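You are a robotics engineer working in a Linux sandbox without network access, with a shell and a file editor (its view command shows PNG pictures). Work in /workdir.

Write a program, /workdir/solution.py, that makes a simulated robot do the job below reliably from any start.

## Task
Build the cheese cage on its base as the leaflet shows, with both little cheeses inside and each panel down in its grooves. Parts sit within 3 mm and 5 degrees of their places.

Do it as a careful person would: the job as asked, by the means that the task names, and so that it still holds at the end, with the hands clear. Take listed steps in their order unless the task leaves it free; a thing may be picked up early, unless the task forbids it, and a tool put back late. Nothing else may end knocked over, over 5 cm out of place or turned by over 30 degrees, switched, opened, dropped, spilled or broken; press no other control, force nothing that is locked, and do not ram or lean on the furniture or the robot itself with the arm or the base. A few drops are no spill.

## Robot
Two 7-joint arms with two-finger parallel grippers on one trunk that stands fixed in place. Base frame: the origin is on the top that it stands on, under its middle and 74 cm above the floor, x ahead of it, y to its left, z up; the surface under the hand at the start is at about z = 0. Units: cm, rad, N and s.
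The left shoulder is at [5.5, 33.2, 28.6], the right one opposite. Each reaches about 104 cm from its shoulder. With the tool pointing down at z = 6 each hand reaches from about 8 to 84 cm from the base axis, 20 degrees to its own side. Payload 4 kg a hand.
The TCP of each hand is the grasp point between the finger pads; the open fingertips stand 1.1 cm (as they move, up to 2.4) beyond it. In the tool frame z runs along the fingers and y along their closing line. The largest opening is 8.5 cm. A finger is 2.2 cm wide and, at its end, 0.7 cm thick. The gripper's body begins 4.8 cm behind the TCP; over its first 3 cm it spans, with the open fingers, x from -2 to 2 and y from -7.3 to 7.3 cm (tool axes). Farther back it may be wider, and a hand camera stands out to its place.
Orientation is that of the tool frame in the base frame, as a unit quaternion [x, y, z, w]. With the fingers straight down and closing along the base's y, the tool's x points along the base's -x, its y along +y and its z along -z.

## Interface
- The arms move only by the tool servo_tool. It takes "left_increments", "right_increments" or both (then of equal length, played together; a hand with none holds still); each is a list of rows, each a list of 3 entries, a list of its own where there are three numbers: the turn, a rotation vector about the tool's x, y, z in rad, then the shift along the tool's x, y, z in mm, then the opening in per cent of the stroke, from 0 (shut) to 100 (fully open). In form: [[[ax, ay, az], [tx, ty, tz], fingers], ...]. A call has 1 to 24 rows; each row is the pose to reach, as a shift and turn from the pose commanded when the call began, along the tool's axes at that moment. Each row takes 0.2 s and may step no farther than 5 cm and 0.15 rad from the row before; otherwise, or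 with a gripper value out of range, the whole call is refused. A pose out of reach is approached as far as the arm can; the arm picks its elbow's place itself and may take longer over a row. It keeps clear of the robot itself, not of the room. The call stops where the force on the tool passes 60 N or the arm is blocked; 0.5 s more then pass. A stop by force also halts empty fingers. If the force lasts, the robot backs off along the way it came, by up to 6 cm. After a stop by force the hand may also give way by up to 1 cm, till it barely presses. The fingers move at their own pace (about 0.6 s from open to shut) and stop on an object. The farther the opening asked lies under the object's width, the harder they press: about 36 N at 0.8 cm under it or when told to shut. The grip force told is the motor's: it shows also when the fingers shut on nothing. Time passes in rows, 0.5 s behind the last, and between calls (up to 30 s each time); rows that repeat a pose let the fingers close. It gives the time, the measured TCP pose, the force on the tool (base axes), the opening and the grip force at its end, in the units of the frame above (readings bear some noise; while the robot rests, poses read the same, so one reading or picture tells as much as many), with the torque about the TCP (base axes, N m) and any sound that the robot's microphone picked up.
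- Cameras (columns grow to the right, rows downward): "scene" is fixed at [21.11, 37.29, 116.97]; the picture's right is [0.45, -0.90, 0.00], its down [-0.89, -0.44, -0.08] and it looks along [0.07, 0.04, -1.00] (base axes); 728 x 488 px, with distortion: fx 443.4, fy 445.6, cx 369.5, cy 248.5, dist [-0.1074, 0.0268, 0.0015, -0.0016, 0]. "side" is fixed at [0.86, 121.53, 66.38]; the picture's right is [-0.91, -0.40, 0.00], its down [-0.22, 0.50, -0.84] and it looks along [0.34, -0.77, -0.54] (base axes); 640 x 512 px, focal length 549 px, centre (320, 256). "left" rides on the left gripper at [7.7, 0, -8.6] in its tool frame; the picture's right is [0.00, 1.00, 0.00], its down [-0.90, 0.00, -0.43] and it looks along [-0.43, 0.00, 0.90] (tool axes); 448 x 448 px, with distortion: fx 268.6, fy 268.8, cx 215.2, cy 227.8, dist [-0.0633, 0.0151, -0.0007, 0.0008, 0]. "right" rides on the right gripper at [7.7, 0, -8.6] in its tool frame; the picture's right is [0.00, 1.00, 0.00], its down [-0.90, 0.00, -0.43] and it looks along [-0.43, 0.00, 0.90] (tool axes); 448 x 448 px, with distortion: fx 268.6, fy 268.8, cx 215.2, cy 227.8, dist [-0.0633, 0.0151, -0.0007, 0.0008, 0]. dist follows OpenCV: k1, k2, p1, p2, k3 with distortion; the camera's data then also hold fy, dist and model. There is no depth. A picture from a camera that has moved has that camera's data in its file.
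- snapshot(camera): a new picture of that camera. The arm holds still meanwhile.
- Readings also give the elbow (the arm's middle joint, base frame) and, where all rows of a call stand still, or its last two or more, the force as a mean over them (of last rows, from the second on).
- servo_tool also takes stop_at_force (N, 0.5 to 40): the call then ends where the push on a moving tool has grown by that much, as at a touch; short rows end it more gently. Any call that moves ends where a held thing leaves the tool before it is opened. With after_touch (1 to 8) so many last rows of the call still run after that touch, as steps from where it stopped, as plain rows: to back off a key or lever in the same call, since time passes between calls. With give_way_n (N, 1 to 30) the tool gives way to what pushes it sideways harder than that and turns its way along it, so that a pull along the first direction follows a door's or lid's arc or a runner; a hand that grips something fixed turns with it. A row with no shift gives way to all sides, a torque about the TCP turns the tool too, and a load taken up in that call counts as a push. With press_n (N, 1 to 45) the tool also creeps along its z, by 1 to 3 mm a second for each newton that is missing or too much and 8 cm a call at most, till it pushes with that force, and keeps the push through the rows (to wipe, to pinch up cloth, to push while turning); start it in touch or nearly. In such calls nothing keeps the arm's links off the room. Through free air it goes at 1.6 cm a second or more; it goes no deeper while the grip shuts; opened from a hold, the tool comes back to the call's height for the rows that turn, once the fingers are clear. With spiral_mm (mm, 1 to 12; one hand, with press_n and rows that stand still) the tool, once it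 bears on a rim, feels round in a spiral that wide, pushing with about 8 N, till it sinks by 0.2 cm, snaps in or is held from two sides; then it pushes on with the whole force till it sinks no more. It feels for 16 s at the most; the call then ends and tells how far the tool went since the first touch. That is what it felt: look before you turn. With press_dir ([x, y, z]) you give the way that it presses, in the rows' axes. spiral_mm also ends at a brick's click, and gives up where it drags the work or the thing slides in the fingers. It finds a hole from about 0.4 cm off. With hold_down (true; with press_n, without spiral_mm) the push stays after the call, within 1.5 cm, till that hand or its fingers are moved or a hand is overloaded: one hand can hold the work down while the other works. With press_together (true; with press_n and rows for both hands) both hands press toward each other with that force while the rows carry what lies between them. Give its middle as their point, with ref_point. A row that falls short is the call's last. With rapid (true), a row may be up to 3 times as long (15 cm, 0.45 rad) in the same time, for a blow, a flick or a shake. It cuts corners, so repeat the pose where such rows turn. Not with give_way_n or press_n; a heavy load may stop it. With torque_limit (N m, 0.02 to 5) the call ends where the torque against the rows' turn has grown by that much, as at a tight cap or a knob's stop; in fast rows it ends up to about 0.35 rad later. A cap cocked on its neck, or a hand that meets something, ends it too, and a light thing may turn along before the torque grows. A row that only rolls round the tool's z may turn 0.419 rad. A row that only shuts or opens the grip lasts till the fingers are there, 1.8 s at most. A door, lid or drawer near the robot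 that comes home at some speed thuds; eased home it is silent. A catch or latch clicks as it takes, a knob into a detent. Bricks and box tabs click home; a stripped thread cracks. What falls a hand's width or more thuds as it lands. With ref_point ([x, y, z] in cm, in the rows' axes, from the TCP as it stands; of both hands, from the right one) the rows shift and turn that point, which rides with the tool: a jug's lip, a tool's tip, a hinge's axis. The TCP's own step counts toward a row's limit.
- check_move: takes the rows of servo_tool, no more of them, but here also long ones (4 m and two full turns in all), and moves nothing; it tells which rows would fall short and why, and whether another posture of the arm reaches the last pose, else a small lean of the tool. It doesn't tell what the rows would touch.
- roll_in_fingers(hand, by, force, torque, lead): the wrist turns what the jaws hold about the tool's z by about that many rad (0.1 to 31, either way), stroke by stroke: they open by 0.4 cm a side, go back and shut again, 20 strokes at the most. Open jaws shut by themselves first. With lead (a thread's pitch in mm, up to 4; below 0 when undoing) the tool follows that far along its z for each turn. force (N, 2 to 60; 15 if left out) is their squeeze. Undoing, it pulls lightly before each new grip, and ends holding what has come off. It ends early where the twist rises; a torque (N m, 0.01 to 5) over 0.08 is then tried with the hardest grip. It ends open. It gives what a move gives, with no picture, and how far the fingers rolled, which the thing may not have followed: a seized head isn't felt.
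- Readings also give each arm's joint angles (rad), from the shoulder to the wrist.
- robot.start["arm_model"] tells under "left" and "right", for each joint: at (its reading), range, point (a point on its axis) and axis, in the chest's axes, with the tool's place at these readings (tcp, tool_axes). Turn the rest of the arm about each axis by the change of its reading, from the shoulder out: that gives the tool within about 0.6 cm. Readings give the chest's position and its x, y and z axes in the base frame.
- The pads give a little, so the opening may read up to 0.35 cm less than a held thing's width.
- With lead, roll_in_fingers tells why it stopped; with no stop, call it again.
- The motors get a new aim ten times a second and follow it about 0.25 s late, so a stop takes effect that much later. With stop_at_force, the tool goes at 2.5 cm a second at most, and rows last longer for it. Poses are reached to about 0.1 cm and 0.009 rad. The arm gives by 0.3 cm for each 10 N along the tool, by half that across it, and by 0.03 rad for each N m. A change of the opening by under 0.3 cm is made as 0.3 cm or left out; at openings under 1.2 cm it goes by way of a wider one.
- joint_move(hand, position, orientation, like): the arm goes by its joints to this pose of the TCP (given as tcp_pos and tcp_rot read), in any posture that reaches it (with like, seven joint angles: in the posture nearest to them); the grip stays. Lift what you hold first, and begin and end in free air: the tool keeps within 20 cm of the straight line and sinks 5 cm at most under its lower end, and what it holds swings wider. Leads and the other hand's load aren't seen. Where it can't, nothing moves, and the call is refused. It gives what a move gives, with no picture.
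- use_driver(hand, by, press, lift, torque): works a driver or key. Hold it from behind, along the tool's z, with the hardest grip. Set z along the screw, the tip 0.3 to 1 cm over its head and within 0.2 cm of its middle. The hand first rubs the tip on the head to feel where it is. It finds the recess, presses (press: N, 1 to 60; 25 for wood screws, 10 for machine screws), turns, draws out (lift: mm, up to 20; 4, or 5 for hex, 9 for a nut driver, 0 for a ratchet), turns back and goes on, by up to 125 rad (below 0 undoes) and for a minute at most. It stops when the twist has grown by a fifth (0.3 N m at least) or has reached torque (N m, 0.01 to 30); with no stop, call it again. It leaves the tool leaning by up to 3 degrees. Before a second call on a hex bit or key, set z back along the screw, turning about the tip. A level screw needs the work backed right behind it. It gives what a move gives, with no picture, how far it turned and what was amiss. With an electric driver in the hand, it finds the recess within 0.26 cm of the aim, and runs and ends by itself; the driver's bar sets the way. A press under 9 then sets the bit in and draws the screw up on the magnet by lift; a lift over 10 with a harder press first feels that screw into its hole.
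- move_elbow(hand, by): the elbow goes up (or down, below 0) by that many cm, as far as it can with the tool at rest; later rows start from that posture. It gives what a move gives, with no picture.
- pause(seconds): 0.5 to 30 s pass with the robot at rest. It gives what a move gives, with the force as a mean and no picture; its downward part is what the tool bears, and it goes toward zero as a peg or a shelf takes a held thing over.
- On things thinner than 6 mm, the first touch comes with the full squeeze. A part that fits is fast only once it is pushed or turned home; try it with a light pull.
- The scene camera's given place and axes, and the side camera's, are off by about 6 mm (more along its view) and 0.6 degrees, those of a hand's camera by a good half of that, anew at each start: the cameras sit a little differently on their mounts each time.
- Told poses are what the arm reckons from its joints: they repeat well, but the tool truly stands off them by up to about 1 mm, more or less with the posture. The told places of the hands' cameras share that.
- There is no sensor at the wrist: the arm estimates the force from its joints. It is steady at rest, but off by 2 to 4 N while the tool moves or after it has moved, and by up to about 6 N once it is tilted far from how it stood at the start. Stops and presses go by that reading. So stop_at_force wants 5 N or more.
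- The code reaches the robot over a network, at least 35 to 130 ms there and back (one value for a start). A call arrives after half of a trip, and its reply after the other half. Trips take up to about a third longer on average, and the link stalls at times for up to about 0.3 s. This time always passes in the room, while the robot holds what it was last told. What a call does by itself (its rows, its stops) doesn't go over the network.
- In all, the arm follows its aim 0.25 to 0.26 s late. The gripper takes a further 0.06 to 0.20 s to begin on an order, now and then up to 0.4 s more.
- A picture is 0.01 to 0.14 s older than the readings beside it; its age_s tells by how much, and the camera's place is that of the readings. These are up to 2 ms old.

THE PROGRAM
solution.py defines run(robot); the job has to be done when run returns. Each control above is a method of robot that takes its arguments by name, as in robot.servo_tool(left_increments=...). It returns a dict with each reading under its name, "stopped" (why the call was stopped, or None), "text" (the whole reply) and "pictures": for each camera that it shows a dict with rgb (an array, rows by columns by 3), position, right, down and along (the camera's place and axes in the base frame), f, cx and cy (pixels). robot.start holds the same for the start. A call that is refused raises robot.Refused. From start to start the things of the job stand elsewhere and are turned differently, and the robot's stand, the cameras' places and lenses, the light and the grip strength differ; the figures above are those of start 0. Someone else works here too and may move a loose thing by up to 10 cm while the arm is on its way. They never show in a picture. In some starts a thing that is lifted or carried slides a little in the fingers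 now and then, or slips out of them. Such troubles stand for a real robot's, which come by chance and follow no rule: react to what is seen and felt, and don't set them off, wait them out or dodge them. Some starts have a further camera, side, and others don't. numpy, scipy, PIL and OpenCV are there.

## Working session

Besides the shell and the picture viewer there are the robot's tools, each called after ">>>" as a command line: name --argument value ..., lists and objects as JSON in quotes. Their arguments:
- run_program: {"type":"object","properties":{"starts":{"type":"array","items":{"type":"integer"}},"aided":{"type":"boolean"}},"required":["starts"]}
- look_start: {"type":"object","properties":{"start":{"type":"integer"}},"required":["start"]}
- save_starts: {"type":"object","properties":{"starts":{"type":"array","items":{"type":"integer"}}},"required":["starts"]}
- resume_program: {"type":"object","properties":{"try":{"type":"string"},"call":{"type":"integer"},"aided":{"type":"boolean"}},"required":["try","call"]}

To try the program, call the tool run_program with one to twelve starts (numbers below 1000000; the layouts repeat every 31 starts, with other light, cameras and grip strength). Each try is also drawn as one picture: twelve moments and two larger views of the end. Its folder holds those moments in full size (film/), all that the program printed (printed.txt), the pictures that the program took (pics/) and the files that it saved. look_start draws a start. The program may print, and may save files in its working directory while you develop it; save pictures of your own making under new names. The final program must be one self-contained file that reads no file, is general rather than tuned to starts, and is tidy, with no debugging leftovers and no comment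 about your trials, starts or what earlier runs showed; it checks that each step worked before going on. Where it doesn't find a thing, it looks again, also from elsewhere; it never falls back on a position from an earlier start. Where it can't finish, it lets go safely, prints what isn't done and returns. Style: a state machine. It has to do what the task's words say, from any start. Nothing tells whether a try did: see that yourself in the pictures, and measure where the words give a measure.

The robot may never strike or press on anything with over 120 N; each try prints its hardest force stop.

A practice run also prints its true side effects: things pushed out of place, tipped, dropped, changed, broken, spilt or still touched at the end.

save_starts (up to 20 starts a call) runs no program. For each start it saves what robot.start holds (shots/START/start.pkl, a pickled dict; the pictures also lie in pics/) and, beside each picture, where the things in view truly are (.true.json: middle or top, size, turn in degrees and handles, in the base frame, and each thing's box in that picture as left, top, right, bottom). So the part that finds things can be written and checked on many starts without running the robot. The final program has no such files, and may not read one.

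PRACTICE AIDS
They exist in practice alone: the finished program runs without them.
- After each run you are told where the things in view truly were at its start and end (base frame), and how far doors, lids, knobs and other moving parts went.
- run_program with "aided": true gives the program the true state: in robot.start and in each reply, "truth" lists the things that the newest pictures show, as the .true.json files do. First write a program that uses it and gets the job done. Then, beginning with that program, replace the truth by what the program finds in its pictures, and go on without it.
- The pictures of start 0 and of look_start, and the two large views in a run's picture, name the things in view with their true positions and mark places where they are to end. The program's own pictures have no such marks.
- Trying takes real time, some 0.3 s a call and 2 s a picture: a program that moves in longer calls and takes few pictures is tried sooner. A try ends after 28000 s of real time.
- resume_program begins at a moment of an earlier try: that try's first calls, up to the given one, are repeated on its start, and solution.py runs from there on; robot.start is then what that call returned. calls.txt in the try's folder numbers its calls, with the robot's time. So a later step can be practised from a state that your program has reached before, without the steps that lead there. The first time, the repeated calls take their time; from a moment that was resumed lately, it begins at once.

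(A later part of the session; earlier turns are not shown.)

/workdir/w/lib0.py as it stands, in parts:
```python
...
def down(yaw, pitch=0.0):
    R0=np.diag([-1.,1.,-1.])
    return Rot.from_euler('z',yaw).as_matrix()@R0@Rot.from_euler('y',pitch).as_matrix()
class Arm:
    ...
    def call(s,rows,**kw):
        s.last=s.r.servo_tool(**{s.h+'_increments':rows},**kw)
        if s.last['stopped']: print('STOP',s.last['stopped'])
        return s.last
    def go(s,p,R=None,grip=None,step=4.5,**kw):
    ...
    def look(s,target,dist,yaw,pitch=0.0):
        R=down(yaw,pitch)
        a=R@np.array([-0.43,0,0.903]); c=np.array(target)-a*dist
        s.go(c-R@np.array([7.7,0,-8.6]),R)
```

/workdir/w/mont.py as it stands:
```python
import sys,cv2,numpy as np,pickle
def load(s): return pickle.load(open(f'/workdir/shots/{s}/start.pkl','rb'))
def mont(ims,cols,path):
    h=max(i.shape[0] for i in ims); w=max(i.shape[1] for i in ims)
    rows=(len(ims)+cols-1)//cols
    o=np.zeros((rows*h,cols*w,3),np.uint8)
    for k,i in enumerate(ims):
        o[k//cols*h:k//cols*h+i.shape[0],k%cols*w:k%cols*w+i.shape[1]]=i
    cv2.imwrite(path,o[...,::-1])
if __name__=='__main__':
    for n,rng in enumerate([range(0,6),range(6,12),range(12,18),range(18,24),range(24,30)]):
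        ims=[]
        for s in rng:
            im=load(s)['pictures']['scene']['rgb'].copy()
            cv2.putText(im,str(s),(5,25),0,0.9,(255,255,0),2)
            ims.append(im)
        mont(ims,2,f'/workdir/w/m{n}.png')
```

>>> run_program --starts '[2]' --aided true

```text
start 2: the program ran to its end; ended at 22 s after 18 calls; force stops 0; side effects: none; picture: runs/004_start2/film.png
truly, at the start (base frame, cm): cheese cage base middle [44.3, -5.0, 1.6], turned -102.0 degrees; grooved post middle [11.2, -12.4, 6.6], turned -19.0 degrees; grooved post middle [16.9, -14.3, 6.6], turned -19.0 degrees; grooved post middle [22.6, -16.2, 6.6], turned -19.0 degrees; grooved post middle [28.3, -18.1, 6.6], turned -19.0 degrees; draining block middle [17.7, -1.7, 0.9], turned 14.0 degrees; little cheese middle [61.5, 8.1, 1.1], turned -14.0 degrees; little cheese middle [76.5, -20.2, 1.1], turned -14.0 degrees; long gauze panel middle [72.9, -5.7, 5.6], turned 95.0 degrees; long gauze panel middle [68.5, -6.1, 5.6], turned 95.0 degrees; short gauze panel middle [64.2, -6.5, 5.6], turned 95.0 degrees; short gauze panel middle [59.8, -6.9, 5.6], turned 95.0 degrees; cage roof middle [15.8, 13.2, 2.7], turned 1.0 degrees; leaflet middle [54.6, 25.6, 13.3], turned -9.0 degrees; panel holder middle [66.3, -6.3, 1.1], turned 95.0 degrees; post holder middle [19.7, -15.2, 1.2], turned -19.0 degrees
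truly, at the end (base frame, cm): cheese cage base middle [44.3, -5.0, 1.6], turned -102.0 degrees; grooved post middle [11.2, -12.4, 6.6], turned -19.0 degrees; grooved post middle [16.9, -14.3, 6.6], turned -19.0 degrees; grooved post middle [22.6, -16.2, 6.6], turned -19.0 degrees; grooved post middle [28.3, -18.1, 6.6], turned -19.0 degrees; draining block middle [17.7, -1.7, 0.9], turned 14.0 degrees; little cheese middle [61.5, 8.1, 1.1], turned -14.0 degrees; little cheese middle [76.5, -20.2, 1.1], turned -14.0 degrees; long gauze panel middle [72.9, -5.7, 5.6], turned 95.0 degrees; long gauze panel middle [68.5, -6.1, 5.6], turned 95.0 degrees; short gauze panel middle [64.2, -6.5, 5.6], turned 95.0 degrees; short gauze panel middle [59.8, -6.9, 5.6], turned 95.0 degrees; cage roof middle [15.8, 13.2, 2.7], turned 1.0 degrees; leaflet middle [54.6, 25.6, 13.3], turned -9.0 degrees; panel holder middle [66.3, -6.3, 1.1], turned 95.0 degrees; post holder middle [19.7, -15.2, 1.2], turned -19.0 degrees
clock: 1.4
left_tcp_pos: [42.03, 18.67, 30.74]
left_tcp_rot: [0.0, 1.0, 0.0, 0.0]
left_contact_force: [-0.1, 0.0, -0.1]
left_ft_torque: [0.02, -0.02, 0.0]
left_width: 8.53
left_gripper_force: 0.0
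left_joint angles: [-0.347, 0.34, -0.984, 1.607, 0.29, 1.349, 2.466]
left_elbow: [18.49, 38.41, 68.41]
right_tcp_pos: [41.99, -9.99, 31.04]
right_tcp_rot: [0.003, 1.0, -0.003, 0.001]
right_contact_force: [-0.2, 1.1, 0.7]
right_ft_torque: [-0.07, -0.14, -0.08]
right_width: 8.53
right_gripper_force: 0.2
right_joint angles: [-0.176, 0.576, -1.269, 1.475, 0.553, 1.494, 2.049]
right_elbow: [27.9, -37.9, 64.21]
right joints allow a turn about the tool's z of: [5.585, -1.396]
chest position: [0.01, -0.01, 28.61]
chest axes: [[1.0, 0.0, 0.0], [0.0, 1.0, 0.0], [0.0, 0.0, 1.0]]
[] dict_keys(['stopped', 'text', 'clock', 'left_tcp_pos', 'left_tcp_rot', 'left_contact_force', 'left_ft_torque', 'left_width', 'left_gripper_force', 'left_joint angles', 'left_elbow', 'right_tcp_pos', 'right_tcp_rot', 'right_contact_force', 'right_ft_torque', 'right_width', 'right_gripper_force', 'right_joint angles', 'right_elbow', "right joints allow a turn about the tool's z of", 'chest position', 'chest axes', 'truth', 'pictures'])
base taken ['right']
base2 taken ['right']
post taken ['right']
post2 taken ['right']
panels taken ['right']
panels2 taken ['right']
```

```bash
cd /workdir; ls -R runs/004_start2 | head -50; cat runs/004_start2/calls.txt | cut -c1-200; python3 - <<'E'
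import pickle,cv2,sys
sys.path.insert(0,'w')
from mont import mont
o=pickle.load(open('runs/004_start2/out.pkl','rb'))
print(o[0][1].keys())
print({k:v for k,v in o[0][1]['pictures']['right'].items() if k!='rgb'})
ims=[cv2.resize(r['pictures']['right']['rgb'][:380],None,fx=1.7,fy=1.7,interpolation=cv2.INTER_CUBIC) for n,r in o]
mont(ims,2,'w/a.png')
E
```

```text
runs/004_start2:
calls.txt
film
film.png
out.pkl
pics
printed.txt
solution.py

runs/004_start2/film:
00_0s.png
01_0s.png
02_5s.png
03_5s.png
04_5s.png
05_11s.png
06_11s.png
07_19s.png
08_19s.png
09_19s.png
10_22s.png
11_22s.png

runs/004_start2/pics:
000_left.json
000_left.png
000_right.json
000_right.png
000_scene.json
000_scene.png
000_side.json
000_side.png
003_right.json
003_right.png
005_right.json
005_right.png
009_right.json
009_right.png
011_right.json
011_right.png
016_right.json
016_right.png
018_right.json
018_right.png
1 1.4 s servo_tool
2 2.8 s servo_tool
3 2.8 s snapshot
4 4.0 s servo_tool
5 4.0 s snapshot
6 5.3 s servo_tool
7 7.6 s servo_tool
8 7.7 s snapshot
9 9.6 s servo_tool
10 9.6 s snapshot
11 10.8 s servo_tool
12 12.2 s servo_tool
13 13.5 s servo_tool
14 13.6 s snapshot
15 15.6 s servo_tool
16 15.7 s snapshot
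17 18.6 s servo_tool
18 22.3 s servo_tool
dict_keys(['stopped', 'text', 'taken', 'truth', 'pictures'])
{'position': array([33.01, -5.02, 25.94]), 'right': array([-0.0029,  1.    ,  0.006 ]), 'down': array([9.033e-01, 1.000e-04, 4.291e-01]), 'along': array([ 0.4291,  0.0066, -0.9032]), 'f': 268.6, 'cx': 215.2, 'cy': 227.8, 'fy': 268.8, 'dist': array([-0.0633,  0.0151, -0.0007,  0.0008,  0.    ]), 'model': 'radial', 'age_s': 0.019}
```

View /workdir/w/a.png

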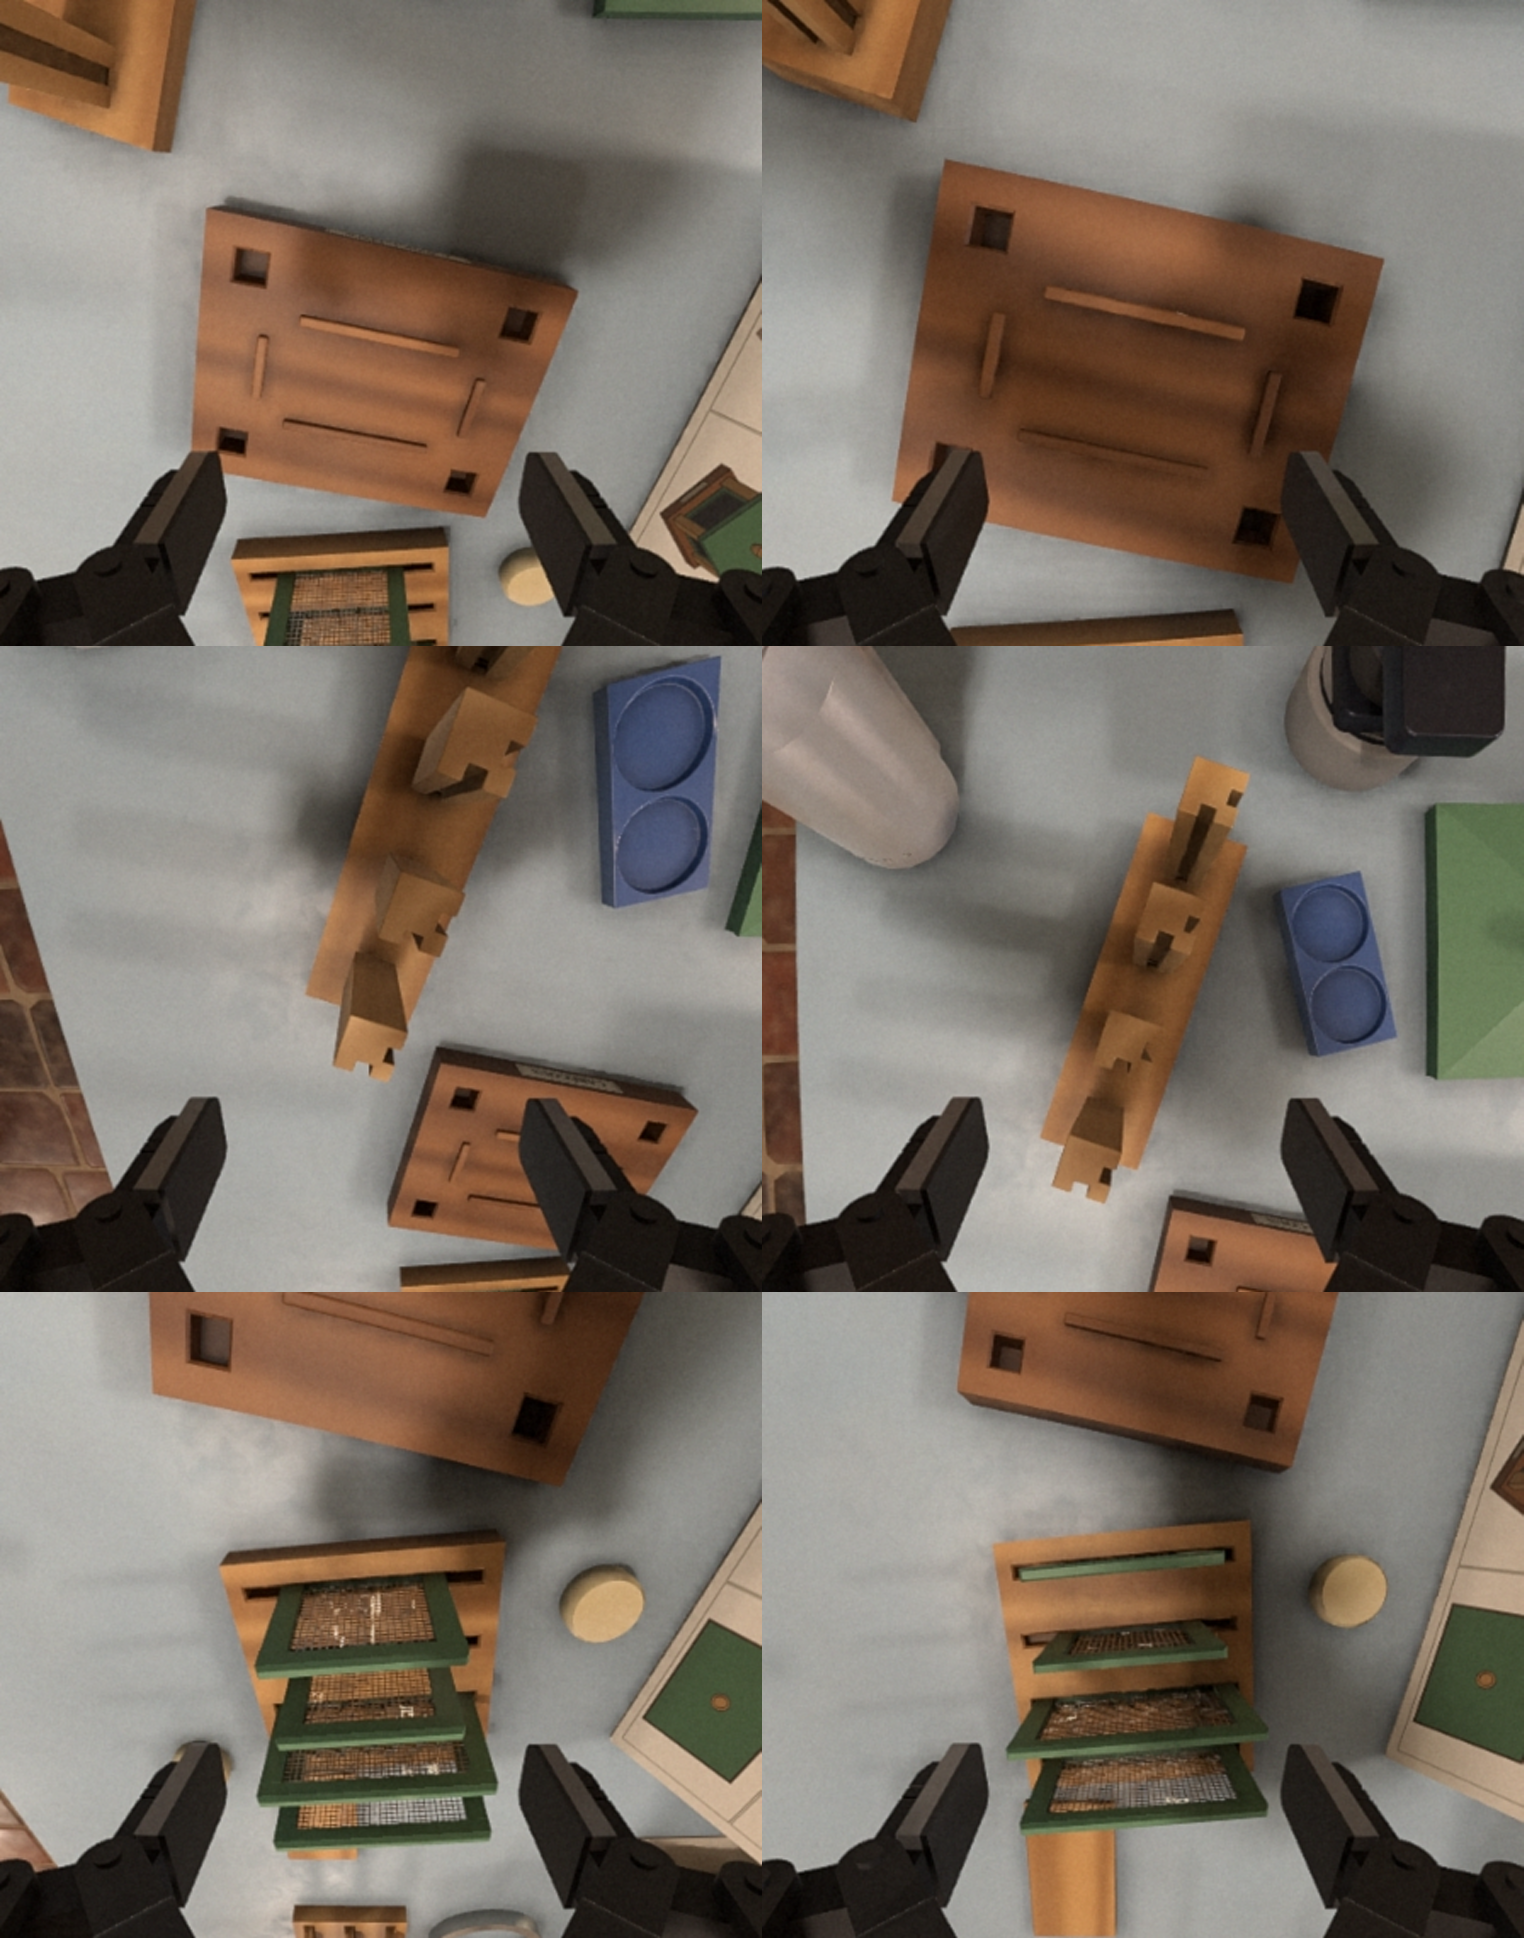

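```bash
cd /workdir; cat w/lib0.py > solution.py; cat >> solution.py <<'E'
def run(robot):
    out=[]
    A=Arm(robot,'right'); L=Arm(robot,'left')
    def snap(name,cam='right'):
        r=robot.snapshot(camera=cam); out.append((name,r))
    L.go([25,45,42],down(0))
    A.last=L.last
    yaw=math.radians(81)
    A.go([52,-8,30],down(yaw))
    u=np.array([math.cos(math.radians(-9)),math.sin(math.radians(-9)),0]); v=np.array([-u[1],u[0],0])
    c=np.array([54.6,25.6,0])
    for z,dy in ((18,0.5),(7,-6)):
        for dx in (-13,0,13):
            A.look(c+u*dx+v*dy+[0,0,z],21,yaw,-0.45); snap('leaf')
    A.go([52,-8,30],down(yaw))
    pickle.dump(out,open('out.pkl','wb'))
E
```

```text
(no output)
```

>>> run_program --starts '[2]'

```text
start 2: the program ran to its end; ended at 20 s after 15 calls; force stops 0; side effects: none; picture: runs/005_start2/film.png
truly, at the start (base frame, cm): cheese cage base middle [44.3, -5.0, 1.6], turned -102.0 degrees; grooved post middle [11.2, -12.4, 6.6], turned -19.0 degrees; grooved post middle [16.9, -14.3, 6.6], turned -19.0 degrees; grooved post middle [22.6, -16.2, 6.6], turned -19.0 degrees; grooved post middle [28.3, -18.1, 6.6], turned -19.0 degrees; draining block middle [17.7, -1.7, 0.9], turned 14.0 degrees; little cheese middle [61.5, 8.1, 1.1], turned -14.0 degrees; little cheese middle [76.5, -20.2, 1.1], turned -14.0 degrees; long gauze panel middle [72.9, -5.7, 5.6], turned 95.0 degrees; long gauze panel middle [68.5, -6.1, 5.6], turned 95.0 degrees; short gauze panel middle [64.2, -6.5, 5.6], turned 95.0 degrees; short gauze panel middle [59.8, -6.9, 5.6], turned 95.0 degrees; cage roof middle [15.8, 13.2, 2.7], turned 1.0 degrees; leaflet middle [54.6, 25.6, 13.3], turned -9.0 degrees; panel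 holder middle [66.3, -6.3, 1.1], turned 95.0 degrees; post holder middle [19.7, -15.2, 1.2], turned -19.0 degrees
truly, at the end (base frame, cm): cheese cage base middle [44.3, -5.0, 1.6], turned -102.0 degrees; grooved post middle [11.2, -12.4, 6.6], turned -19.0 degrees; grooved post middle [16.9, -14.3, 6.6], turned -19.0 degrees; grooved post middle [22.6, -16.2, 6.6], turned -19.0 degrees; grooved post middle [28.3, -18.1, 6.6], turned -19.0 degrees; draining block middle [17.7, -1.7, 0.9], turned 14.0 degrees; little cheese middle [61.5, 8.1, 1.1], turned -14.0 degrees; little cheese middle [76.5, -20.2, 1.1], turned -14.0 degrees; long gauze panel middle [72.9, -5.7, 5.6], turned 95.0 degrees; long gauze panel middle [68.5, -6.1, 5.6], turned 95.0 degrees; short gauze panel middle [64.2, -6.5, 5.6], turned 95.0 degrees; short gauze panel middle [59.8, -6.9, 5.6], turned 95.0 degrees; cage roof middle [15.8, 13.2, 2.7], turned 1.0 degrees; leaflet middle [54.6, 25.6, 13.3], turned -9.0 degrees; panel holder middle [66.3, -6.3, 1.1], turned 95.0 degrees; leaflet middle [15.0, 58.1, 13.3], turned 180.0 degrees
```

```bash
cd /workdir; python3 - <<'E'
import pickle,cv2,sys
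sys.path.insert(0,'w')
from mont import mont
o=pickle.load(open('runs/005_start2/out.pkl','rb'))
ims=[cv2.resize(r['pictures']['right']['rgb'][:340][::-1,::-1],None,fx=1.7,fy=1.7,interpolation=cv2.INTER_CUBIC) for n,r in o]
mont(ims,2,'w/a.png')
E
```

```text
(no output)
```

View /workdir/w/a.png

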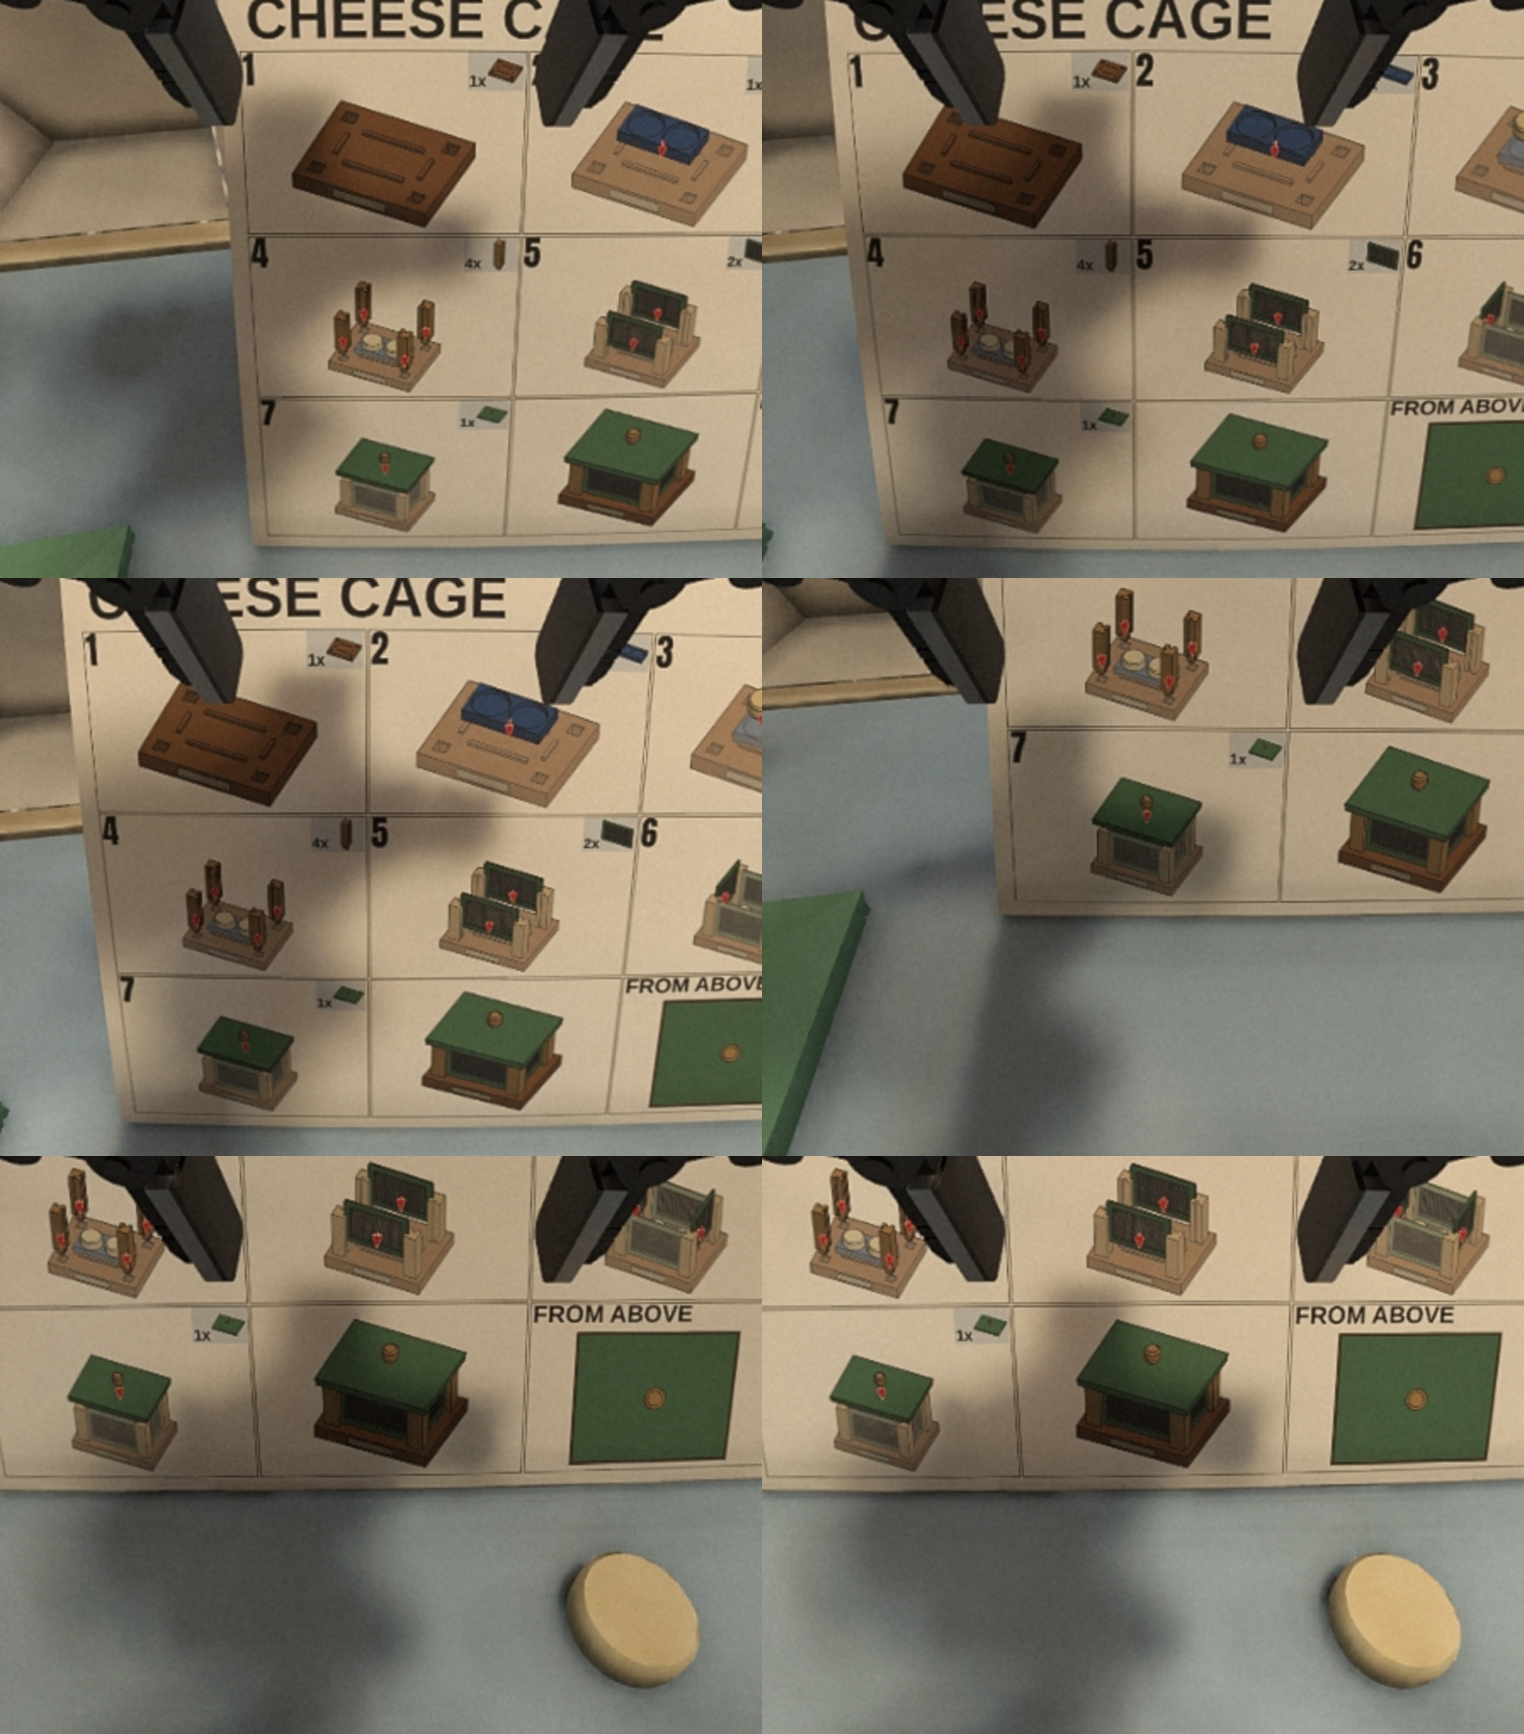

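```bash
cd /workdir; cat w/lib0.py > solution.py; cat >> solution.py <<'E'
def run(robot):
    out=[]
    A=Arm(robot,'right'); L=Arm(robot,'left')
    def snap(name,cam='right'):
        r=robot.snapshot(camera=cam); out.append((name,r,A.last,L.last))
    def st(n,a): 
        l=a.last; h=a.h; print(n,l[h+'_tcp_pos'],l[h+'_contact_force'],l[h+'_width'],l[h+'_gripper_force'],l[h+'_joint angles'],l['stopped'])
    def grip(a,g):
        a.grip=g; a.call([[[0,0,0],[0,0,0],g]]*3)
    rad=math.radians
    L.go([35,15,38],down(0)); L.go([35,15,38],down(rad(-90))); st('L',L)
    A.last=L.last
    R=down(rad(-19))
    A.go([28.3,-18.1,20],R,grip=55); A.go([28.3,-18.1,10.5],R); st('at post',A)
    grip(A,0); st('shut',A); snap('post in holder')
    A.go([28.3,-18.1,16],R); st('lift',A); snap('post held')
    A.go([35,-18,32],down(0)); st('up',A)
    L.look([35,-18,24],17,rad(-90),-1.1); st('L',L); snap('post side','left')
    A.go([35,-18,32],down(rad(-45))); snap('post side2','left')
    A.go([35,-18,32],down(rad(90))); snap('post side3','left')
    L.go([35,15,38],down(rad(-90)))
    A.go([28.3,-18.1,18],R); snap('holder hole'); A.go([28.3,-18.1,13],R); A.go([28.3,-18.1,10.2],R,stop_at_force=8); st('back',A)
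    grip(A,55); A.go([28.3,-18.1,25],R)
    R=down(rad(95))
    A.go([59.8,-6.9,20],R,grip=30); A.go([59.8,-6.9,9.7],R); st('at panel',A); grip(A,0); st('shut',A)
    A.go([59.8,-6.9,22],R); snap('panel held'); st('lift',A)
    A.go([35,-18,32],down(rad(20)))
    L.look([35,-18,26],18,rad(-90),-1.1); st('L',L); snap('panel side','left')
    A.go([35,-18,32],down(rad(80))); snap('panel side2','left')
    L.go([35,15,38],down(rad(-90)))
    A.go([59.8,-6.9,22],R);A.go([59.8,-6.9,12],R);A.go([59.8,-6.9,9.4],R,stop_at_force=8); st('back',A); grip(A,30); A.go([59.8,-6.9,22],R)
    A.go([40,-25,35],down(rad(90)),grip=100)
    R=down(rad(-89))
    L.look([15.8,13.2,4],20,rad(-89),0); snap('roof','left')
    L.go([15.8,13.2,15],R,grip=60); L.go([15.8,13.2,4.8],R); st('at roof',L); grip(L,0); st('shut',L)
    L.go([15.8,13.2,20],R); snap('roof held','left'); L.go([30,5,35],R); L.go([30,5,35],down(rad(-90),-0.9)); st('tilt',L)
    A.look([30,2,31],22,rad(90),-1.3); st('A',A); snap('roof under')
    A.look([36,2,31],17,rad(90),-1.3); st('A',A); snap('roof under2')
    pickle.dump(out,open('out.pkl','wb'))
E
```

```text
(no output)
```

>>> run_program --starts '[2]' --aided true

```text
start 2: the program ran to its end; ended at 67 s after 52 calls; force stops 0; side effects: cc roof is still touched; picture: runs/006_start2/film.png
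truly, at the start (base frame, cm): cheese cage base middle [44.3, -5.0, 1.6], turned -102.0 degrees; grooved post middle [11.2, -12.4, 6.6], turned -19.0 degrees; grooved post middle [16.9, -14.3, 6.6], turned -19.0 degrees; grooved post middle [22.6, -16.2, 6.6], turned -19.0 degrees; grooved post middle [28.3, -18.1, 6.6], turned -19.0 degrees; draining block middle [17.7, -1.7, 0.9], turned 14.0 degrees; little cheese middle [61.5, 8.1, 1.1], turned -14.0 degrees; little cheese middle [76.5, -20.2, 1.1], turned -14.0 degrees; long gauze panel middle [72.9, -5.7, 5.6], turned 95.0 degrees; long gauze panel middle [68.5, -6.1, 5.6], turned 95.0 degrees; short gauze panel middle [64.2, -6.5, 5.6], turned 95.0 degrees; short gauze panel middle [59.8, -6.9, 5.6], turned 95.0 degrees; cage roof middle [15.8, 13.2, 2.7], turned 1.0 degrees; leaflet middle [54.6, 25.6, 13.3], turned -9.0 degrees; panel holder middle [66.3, -6.3, 1.1], turned 95.0 degrees; post holder middle [19.7, -15.2, 1.2], turned -19.0 degrees
truly, at the end (base frame, cm): cheese cage base middle [44.3, -5.0, 1.6], turned -102.0 degrees; grooved post middle [11.2, -12.4, 6.6], turned -19.0 degrees; grooved post middle [16.9, -14.3, 6.6], turned -19.0 degrees; grooved post middle [22.6, -16.2, 6.6], turned -19.0 degrees; grooved post middle [28.2, -18.0, 6.6], turned -19.0 degrees; draining block middle [17.7, -1.7, 0.9], turned 14.0 degrees; little cheese middle [61.5, 8.1, 1.1], turned -14.0 degrees; little cheese middle [76.5, -20.2, 1.1], turned -14.0 degrees; long gauze panel middle [72.9, -5.7, 5.6], turned 95.0 degrees; long gauze panel middle [68.5, -6.1, 5.6], turned 95.0 degrees; short gauze panel middle [64.2, -6.5, 5.6], turned 95.0 degrees; short gauze panel middle [59.8, -6.9, 5.6],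 turned 95.0 degrees; cage roof middle [30.1, 3.2, 33.3], turned 0.0 degrees; post holder middle [19.7, -15.2, 1.2], turned -19.0 degrees; leaflet middle [54.5, 25.3, 13.3], turned -8.0 degrees; panel holder middle [66.3, -6.3, 1.1], turned 95.0 degrees
L [35.0, 15.01, 38.01] [1.8, -0.3, 0.6] 8.53 0.0 [-0.258, 0.927, -2.142, 1.536, 0.85, 2.032, 3.056] None
at post [28.3, -17.95, 10.52] [-1.5, 2.3, -0.2] 4.72 0.1 [-0.185, 0.489, -1.014, 2.328, 0.696, 0.665, 1.456] None
shut [28.33, -17.98, 10.48] [-0.7, 1.8, -0.5] 2.6 37.7 [-0.183, 0.489, -1.011, 2.33, 0.7, 0.661, 1.452] None
lift [28.3, -18.16, 15.97] [0.1, 0.6, -0.1] 2.6 37.5 [-0.408, 0.38, -1.239, 2.243, 0.492, 0.833, 1.656] None
up [34.97, -18.06, 32.09] [-0.1, 0.9, -0.6] 2.6 37.8 [-0.679, 0.4, -1.569, 1.737, 0.405, 1.417, 2.187] None
L [34.96, -12.08, 27.27] [1.1, -2.5, 0.9] 8.53 0.0 [-0.192, 1.524, -1.981, 2.124, 1.78, 0.897, 2.632] None
STOP stopped in row 1 (right hand): the force on the tool changed by as much as was asked; the commanded pose now lies on the row's line, as far along as the tool got
back [28.27, -18.05, 10.5] [-0.4, 0.6, 0.4] 2.6 37.5 [-0.309, 0.656, -1.276, 2.332, 0.913, 0.829, 1.194] stopped in row 1 (right hand): the force on the tool changed by as much as was asked; the commanded pose now lies on the row's line, as far along as the tool got
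at panel [53.4, -9.13, 20.59] [0.7, 1.4, 0.4] 2.6 0.1 [-0.04, 1.389, -2.014, 1.321, 1.492, 2.044, 3.063] None
shut [53.39, -9.13, 20.59] [0.8, 1.3, 0.3] 0.0 29.8 [-0.04, 1.389, -2.014, 1.321, 1.492, 2.044, 3.063] None
lift [53.39, -9.13, 20.59] [0.7, 1.4, 0.5] 0.0 30.3 [-0.04, 1.389, -2.014, 1.321, 1.492, 2.044, 3.063] None
L [35.12, -11.1, 29.25] [0.9, -0.9, 0.1] 8.53 0.1 [-0.201, 1.517, -2.051, 2.112, 1.719, 0.948, 2.66] None
back [44.76, -13.36, 26.74] [-1.7, 0.1, -0.4] 0.0 29.9 [-0.166, 1.243, -2.079, 1.564, 1.213, 2.051, 3.058] None
at roof [15.93, 13.02, 4.75] [-0.8, -0.9, 3.2] 5.17 0.2 [0.257, 1.117, -1.497, 2.527, 1.347, 1.164, 1.976] None
shut [15.9, 13.01, 5.09] [-2.5, 0.2, 9.2] 2.56 37.3 [0.253, 1.107, -1.508, 2.529, 1.339, 1.162, 1.974] None
tilt [30.02, 4.98, 34.96] [0.8, -0.5, -2.0] 2.56 37.9 [-0.463, 1.372, -2.471, 2.168, 1.175, 1.295, 2.737] None
A [30.04, -9.3, 32.47] [0.2, 2.3, -0.4] 8.53 0.0 [-0.583, 1.881, -2.62, 2.414, 1.299, 1.22, 2.854] None
A [35.99, -4.39, 33.14] [0.9, 2.7, -0.5] 8.53 0.0 [-0.443, 1.887, -2.532, 2.25, 1.436, 1.225, 2.964] None
```

```bash
cd /workdir; python3 - <<'E'
import pickle,cv2,sys
sys.path.insert(0,'w')
from mont import mont
o=pickle.load(open('runs/006_start2/out.pkl','rb'))
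print([x[0] for x in o])
ims=[cv2.resize(list(x[1]['pictures'].values())[0]['rgb'][:400],None,fx=1.15,fy=1.15,interpolation=cv2.INTER_CUBIC) for x in o if 'panel' not in x[0] and x[0]!='post in holder']
mont(ims,3,'w/a.png')
E
```

```text
['post in holder', 'post held', 'post side', 'post side2', 'post side3', 'holder hole', 'panel held', 'panel side', 'panel side2', 'roof', 'roof held', 'roof under', 'roof under2']
```

View /workdir/w/a.png

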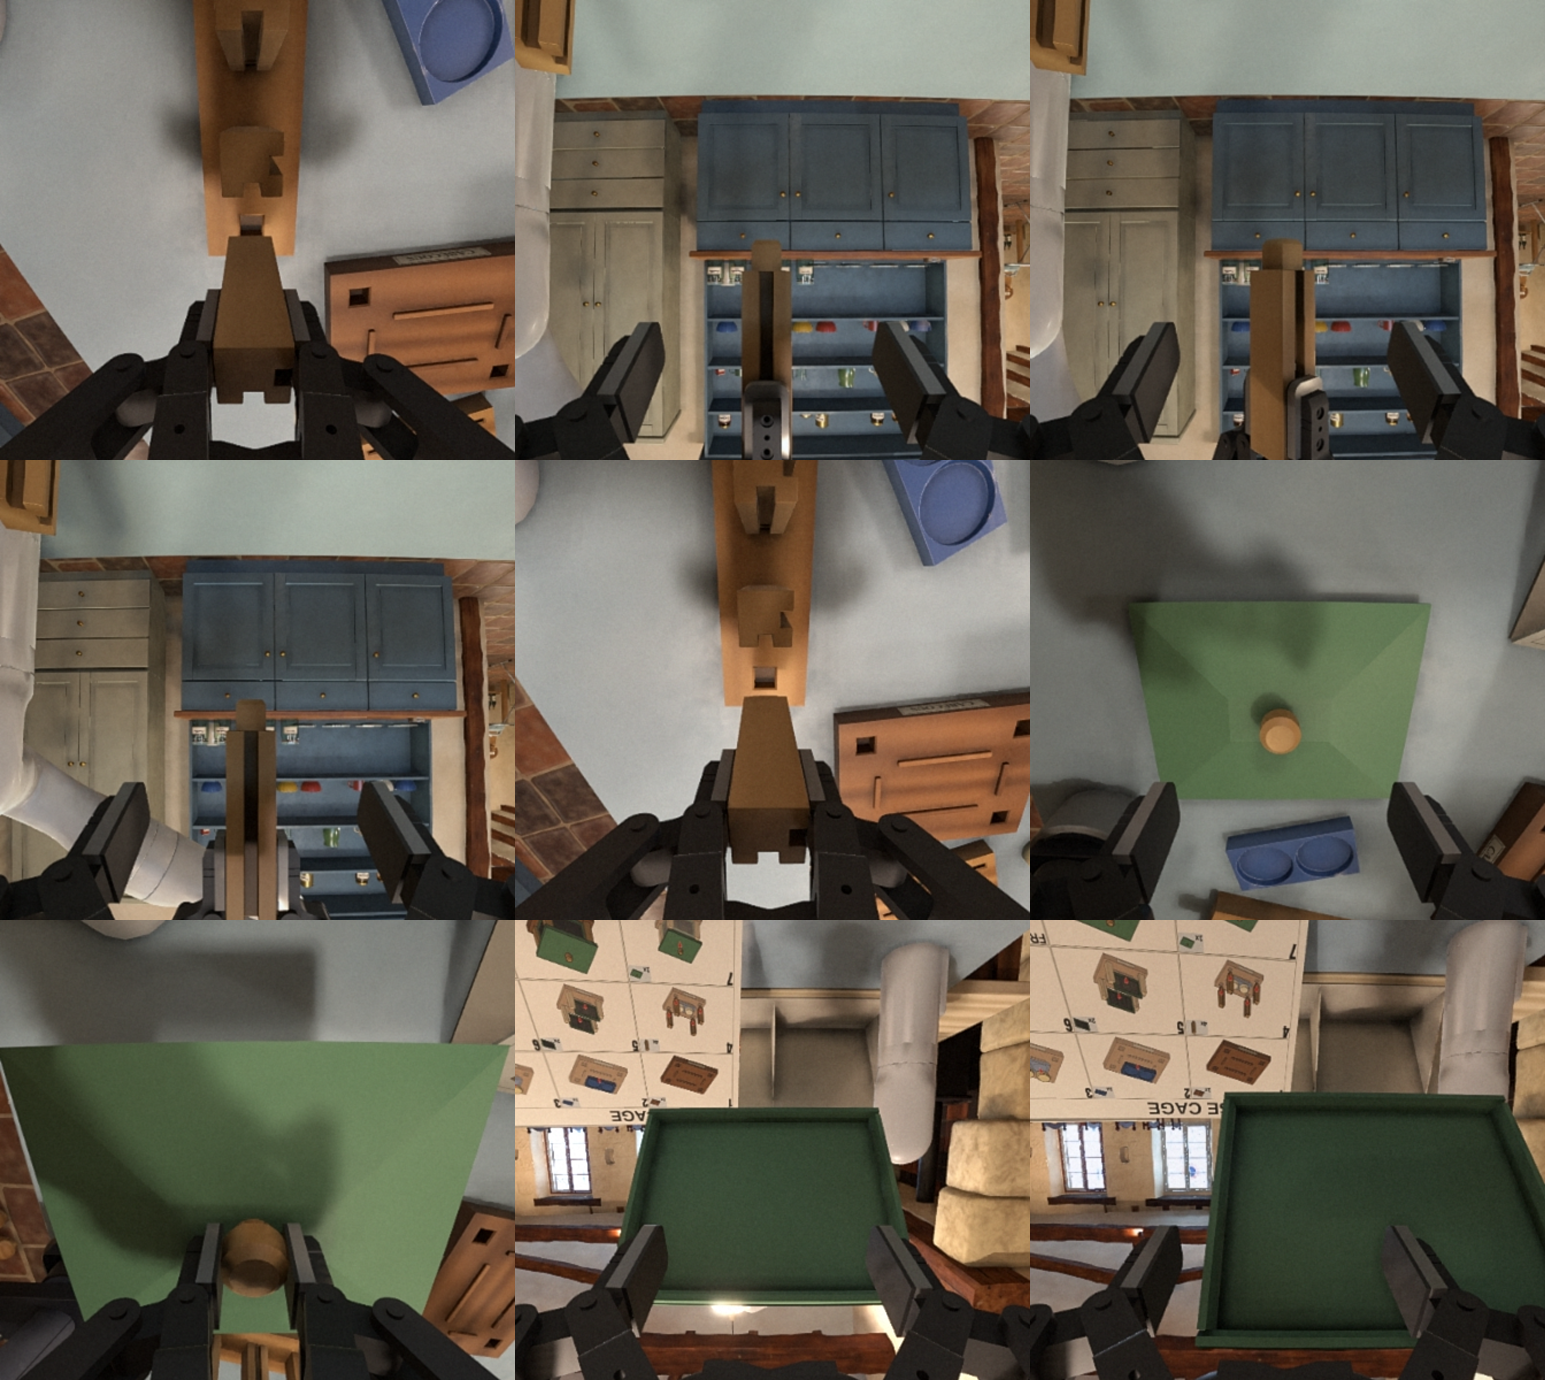

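```bash
cd /workdir; cat > w/rect.py <<'E'
import numpy as np,cv2,math
def proj(p,P):
    R=np.array([p['right'],p['down'],p['along']]); c=(P-np.array(p['position']))@R.T
    x=c[...,0]/c[...,2]; y=c[...,1]/c[...,2]
    k1,k2,p1,p2,k3=p.get('dist',[0]*5); r2=x*x+y*y; d=1+k1*r2+k2*r2*r2
    xd=x*d+2*p1*x*y+p2*(r2+2*x*x); yd=y*d+p1*(r2+2*y*y)+2*p2*x*y
    return np.stack([p['f']*xd+p['cx'],p.get('fy',p['f'])*yd+p['cy']],-1)
def rect(p,o,u,v,hu,hv,s,grid=1.0,gain=1.0):
    a=np.arange(-hu*s,hu*s+1)/s; b=-np.arange(-hv*s,hv*s+1)/s
    P=np.array(o)+a[None,:,None]*np.array(u)+b[:,None,None]*np.array(v)
    uv=proj(p,P).astype(np.float32)
    im=cv2.remap(p['rgb'],uv[...,0],uv[...,1],cv2.INTER_CUBIC)
    im=np.clip(im*gain,0,255).astype(np.uint8)
    if grid:
        for g in np.arange(-30,30,grid):
            for h in np.arange(-30,30,grid):
                i=int(round((g+hu)*s)); j=int(round((h+hv)*s))
                if 0<=i<im.shape[1] and 0<=j<im.shape[0]: cv2.circle(im,(i,j),1,(0,255,255) if g and h else (255,0,0),-1)
    return im
def ax(deg): 
    a=math.radians(deg); return np.array([math.cos(a),math.sin(a),0]),np.array([-math.sin(a),math.cos(a),0])
E
python3 - <<'E'
import pickle,cv2,sys
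sys.path.insert(0,'w')
from mont import mont
from rect import *
o=pickle.load(open('runs/004_start2/out.pkl','rb'))
P=[r['pictures']['right'] for n,r in o]
ims=[rect(P[1],[44.3,-5,2.6],*ax(-102),11,9,34),rect(P[2],[19.7,-15.2,12.4]+ax(-19)[0]*3,*ax(-19),7.4,2.5,50,.5),rect(P[2],[17.7,-1.7,1.8],*ax(14),7,4,50,.5)]
o=pickle.load(open('runs/006_start2/out.pkl','rb'))
p=o[9][1]['pictures']['left']
ims.append(rect(p,[15.8,13.2,1.5],*ax(1),11,9,34))
mont([ims[0],ims[3],ims[1],ims[2]],2,'w/a.png')
E
```

```text
(no output)
```

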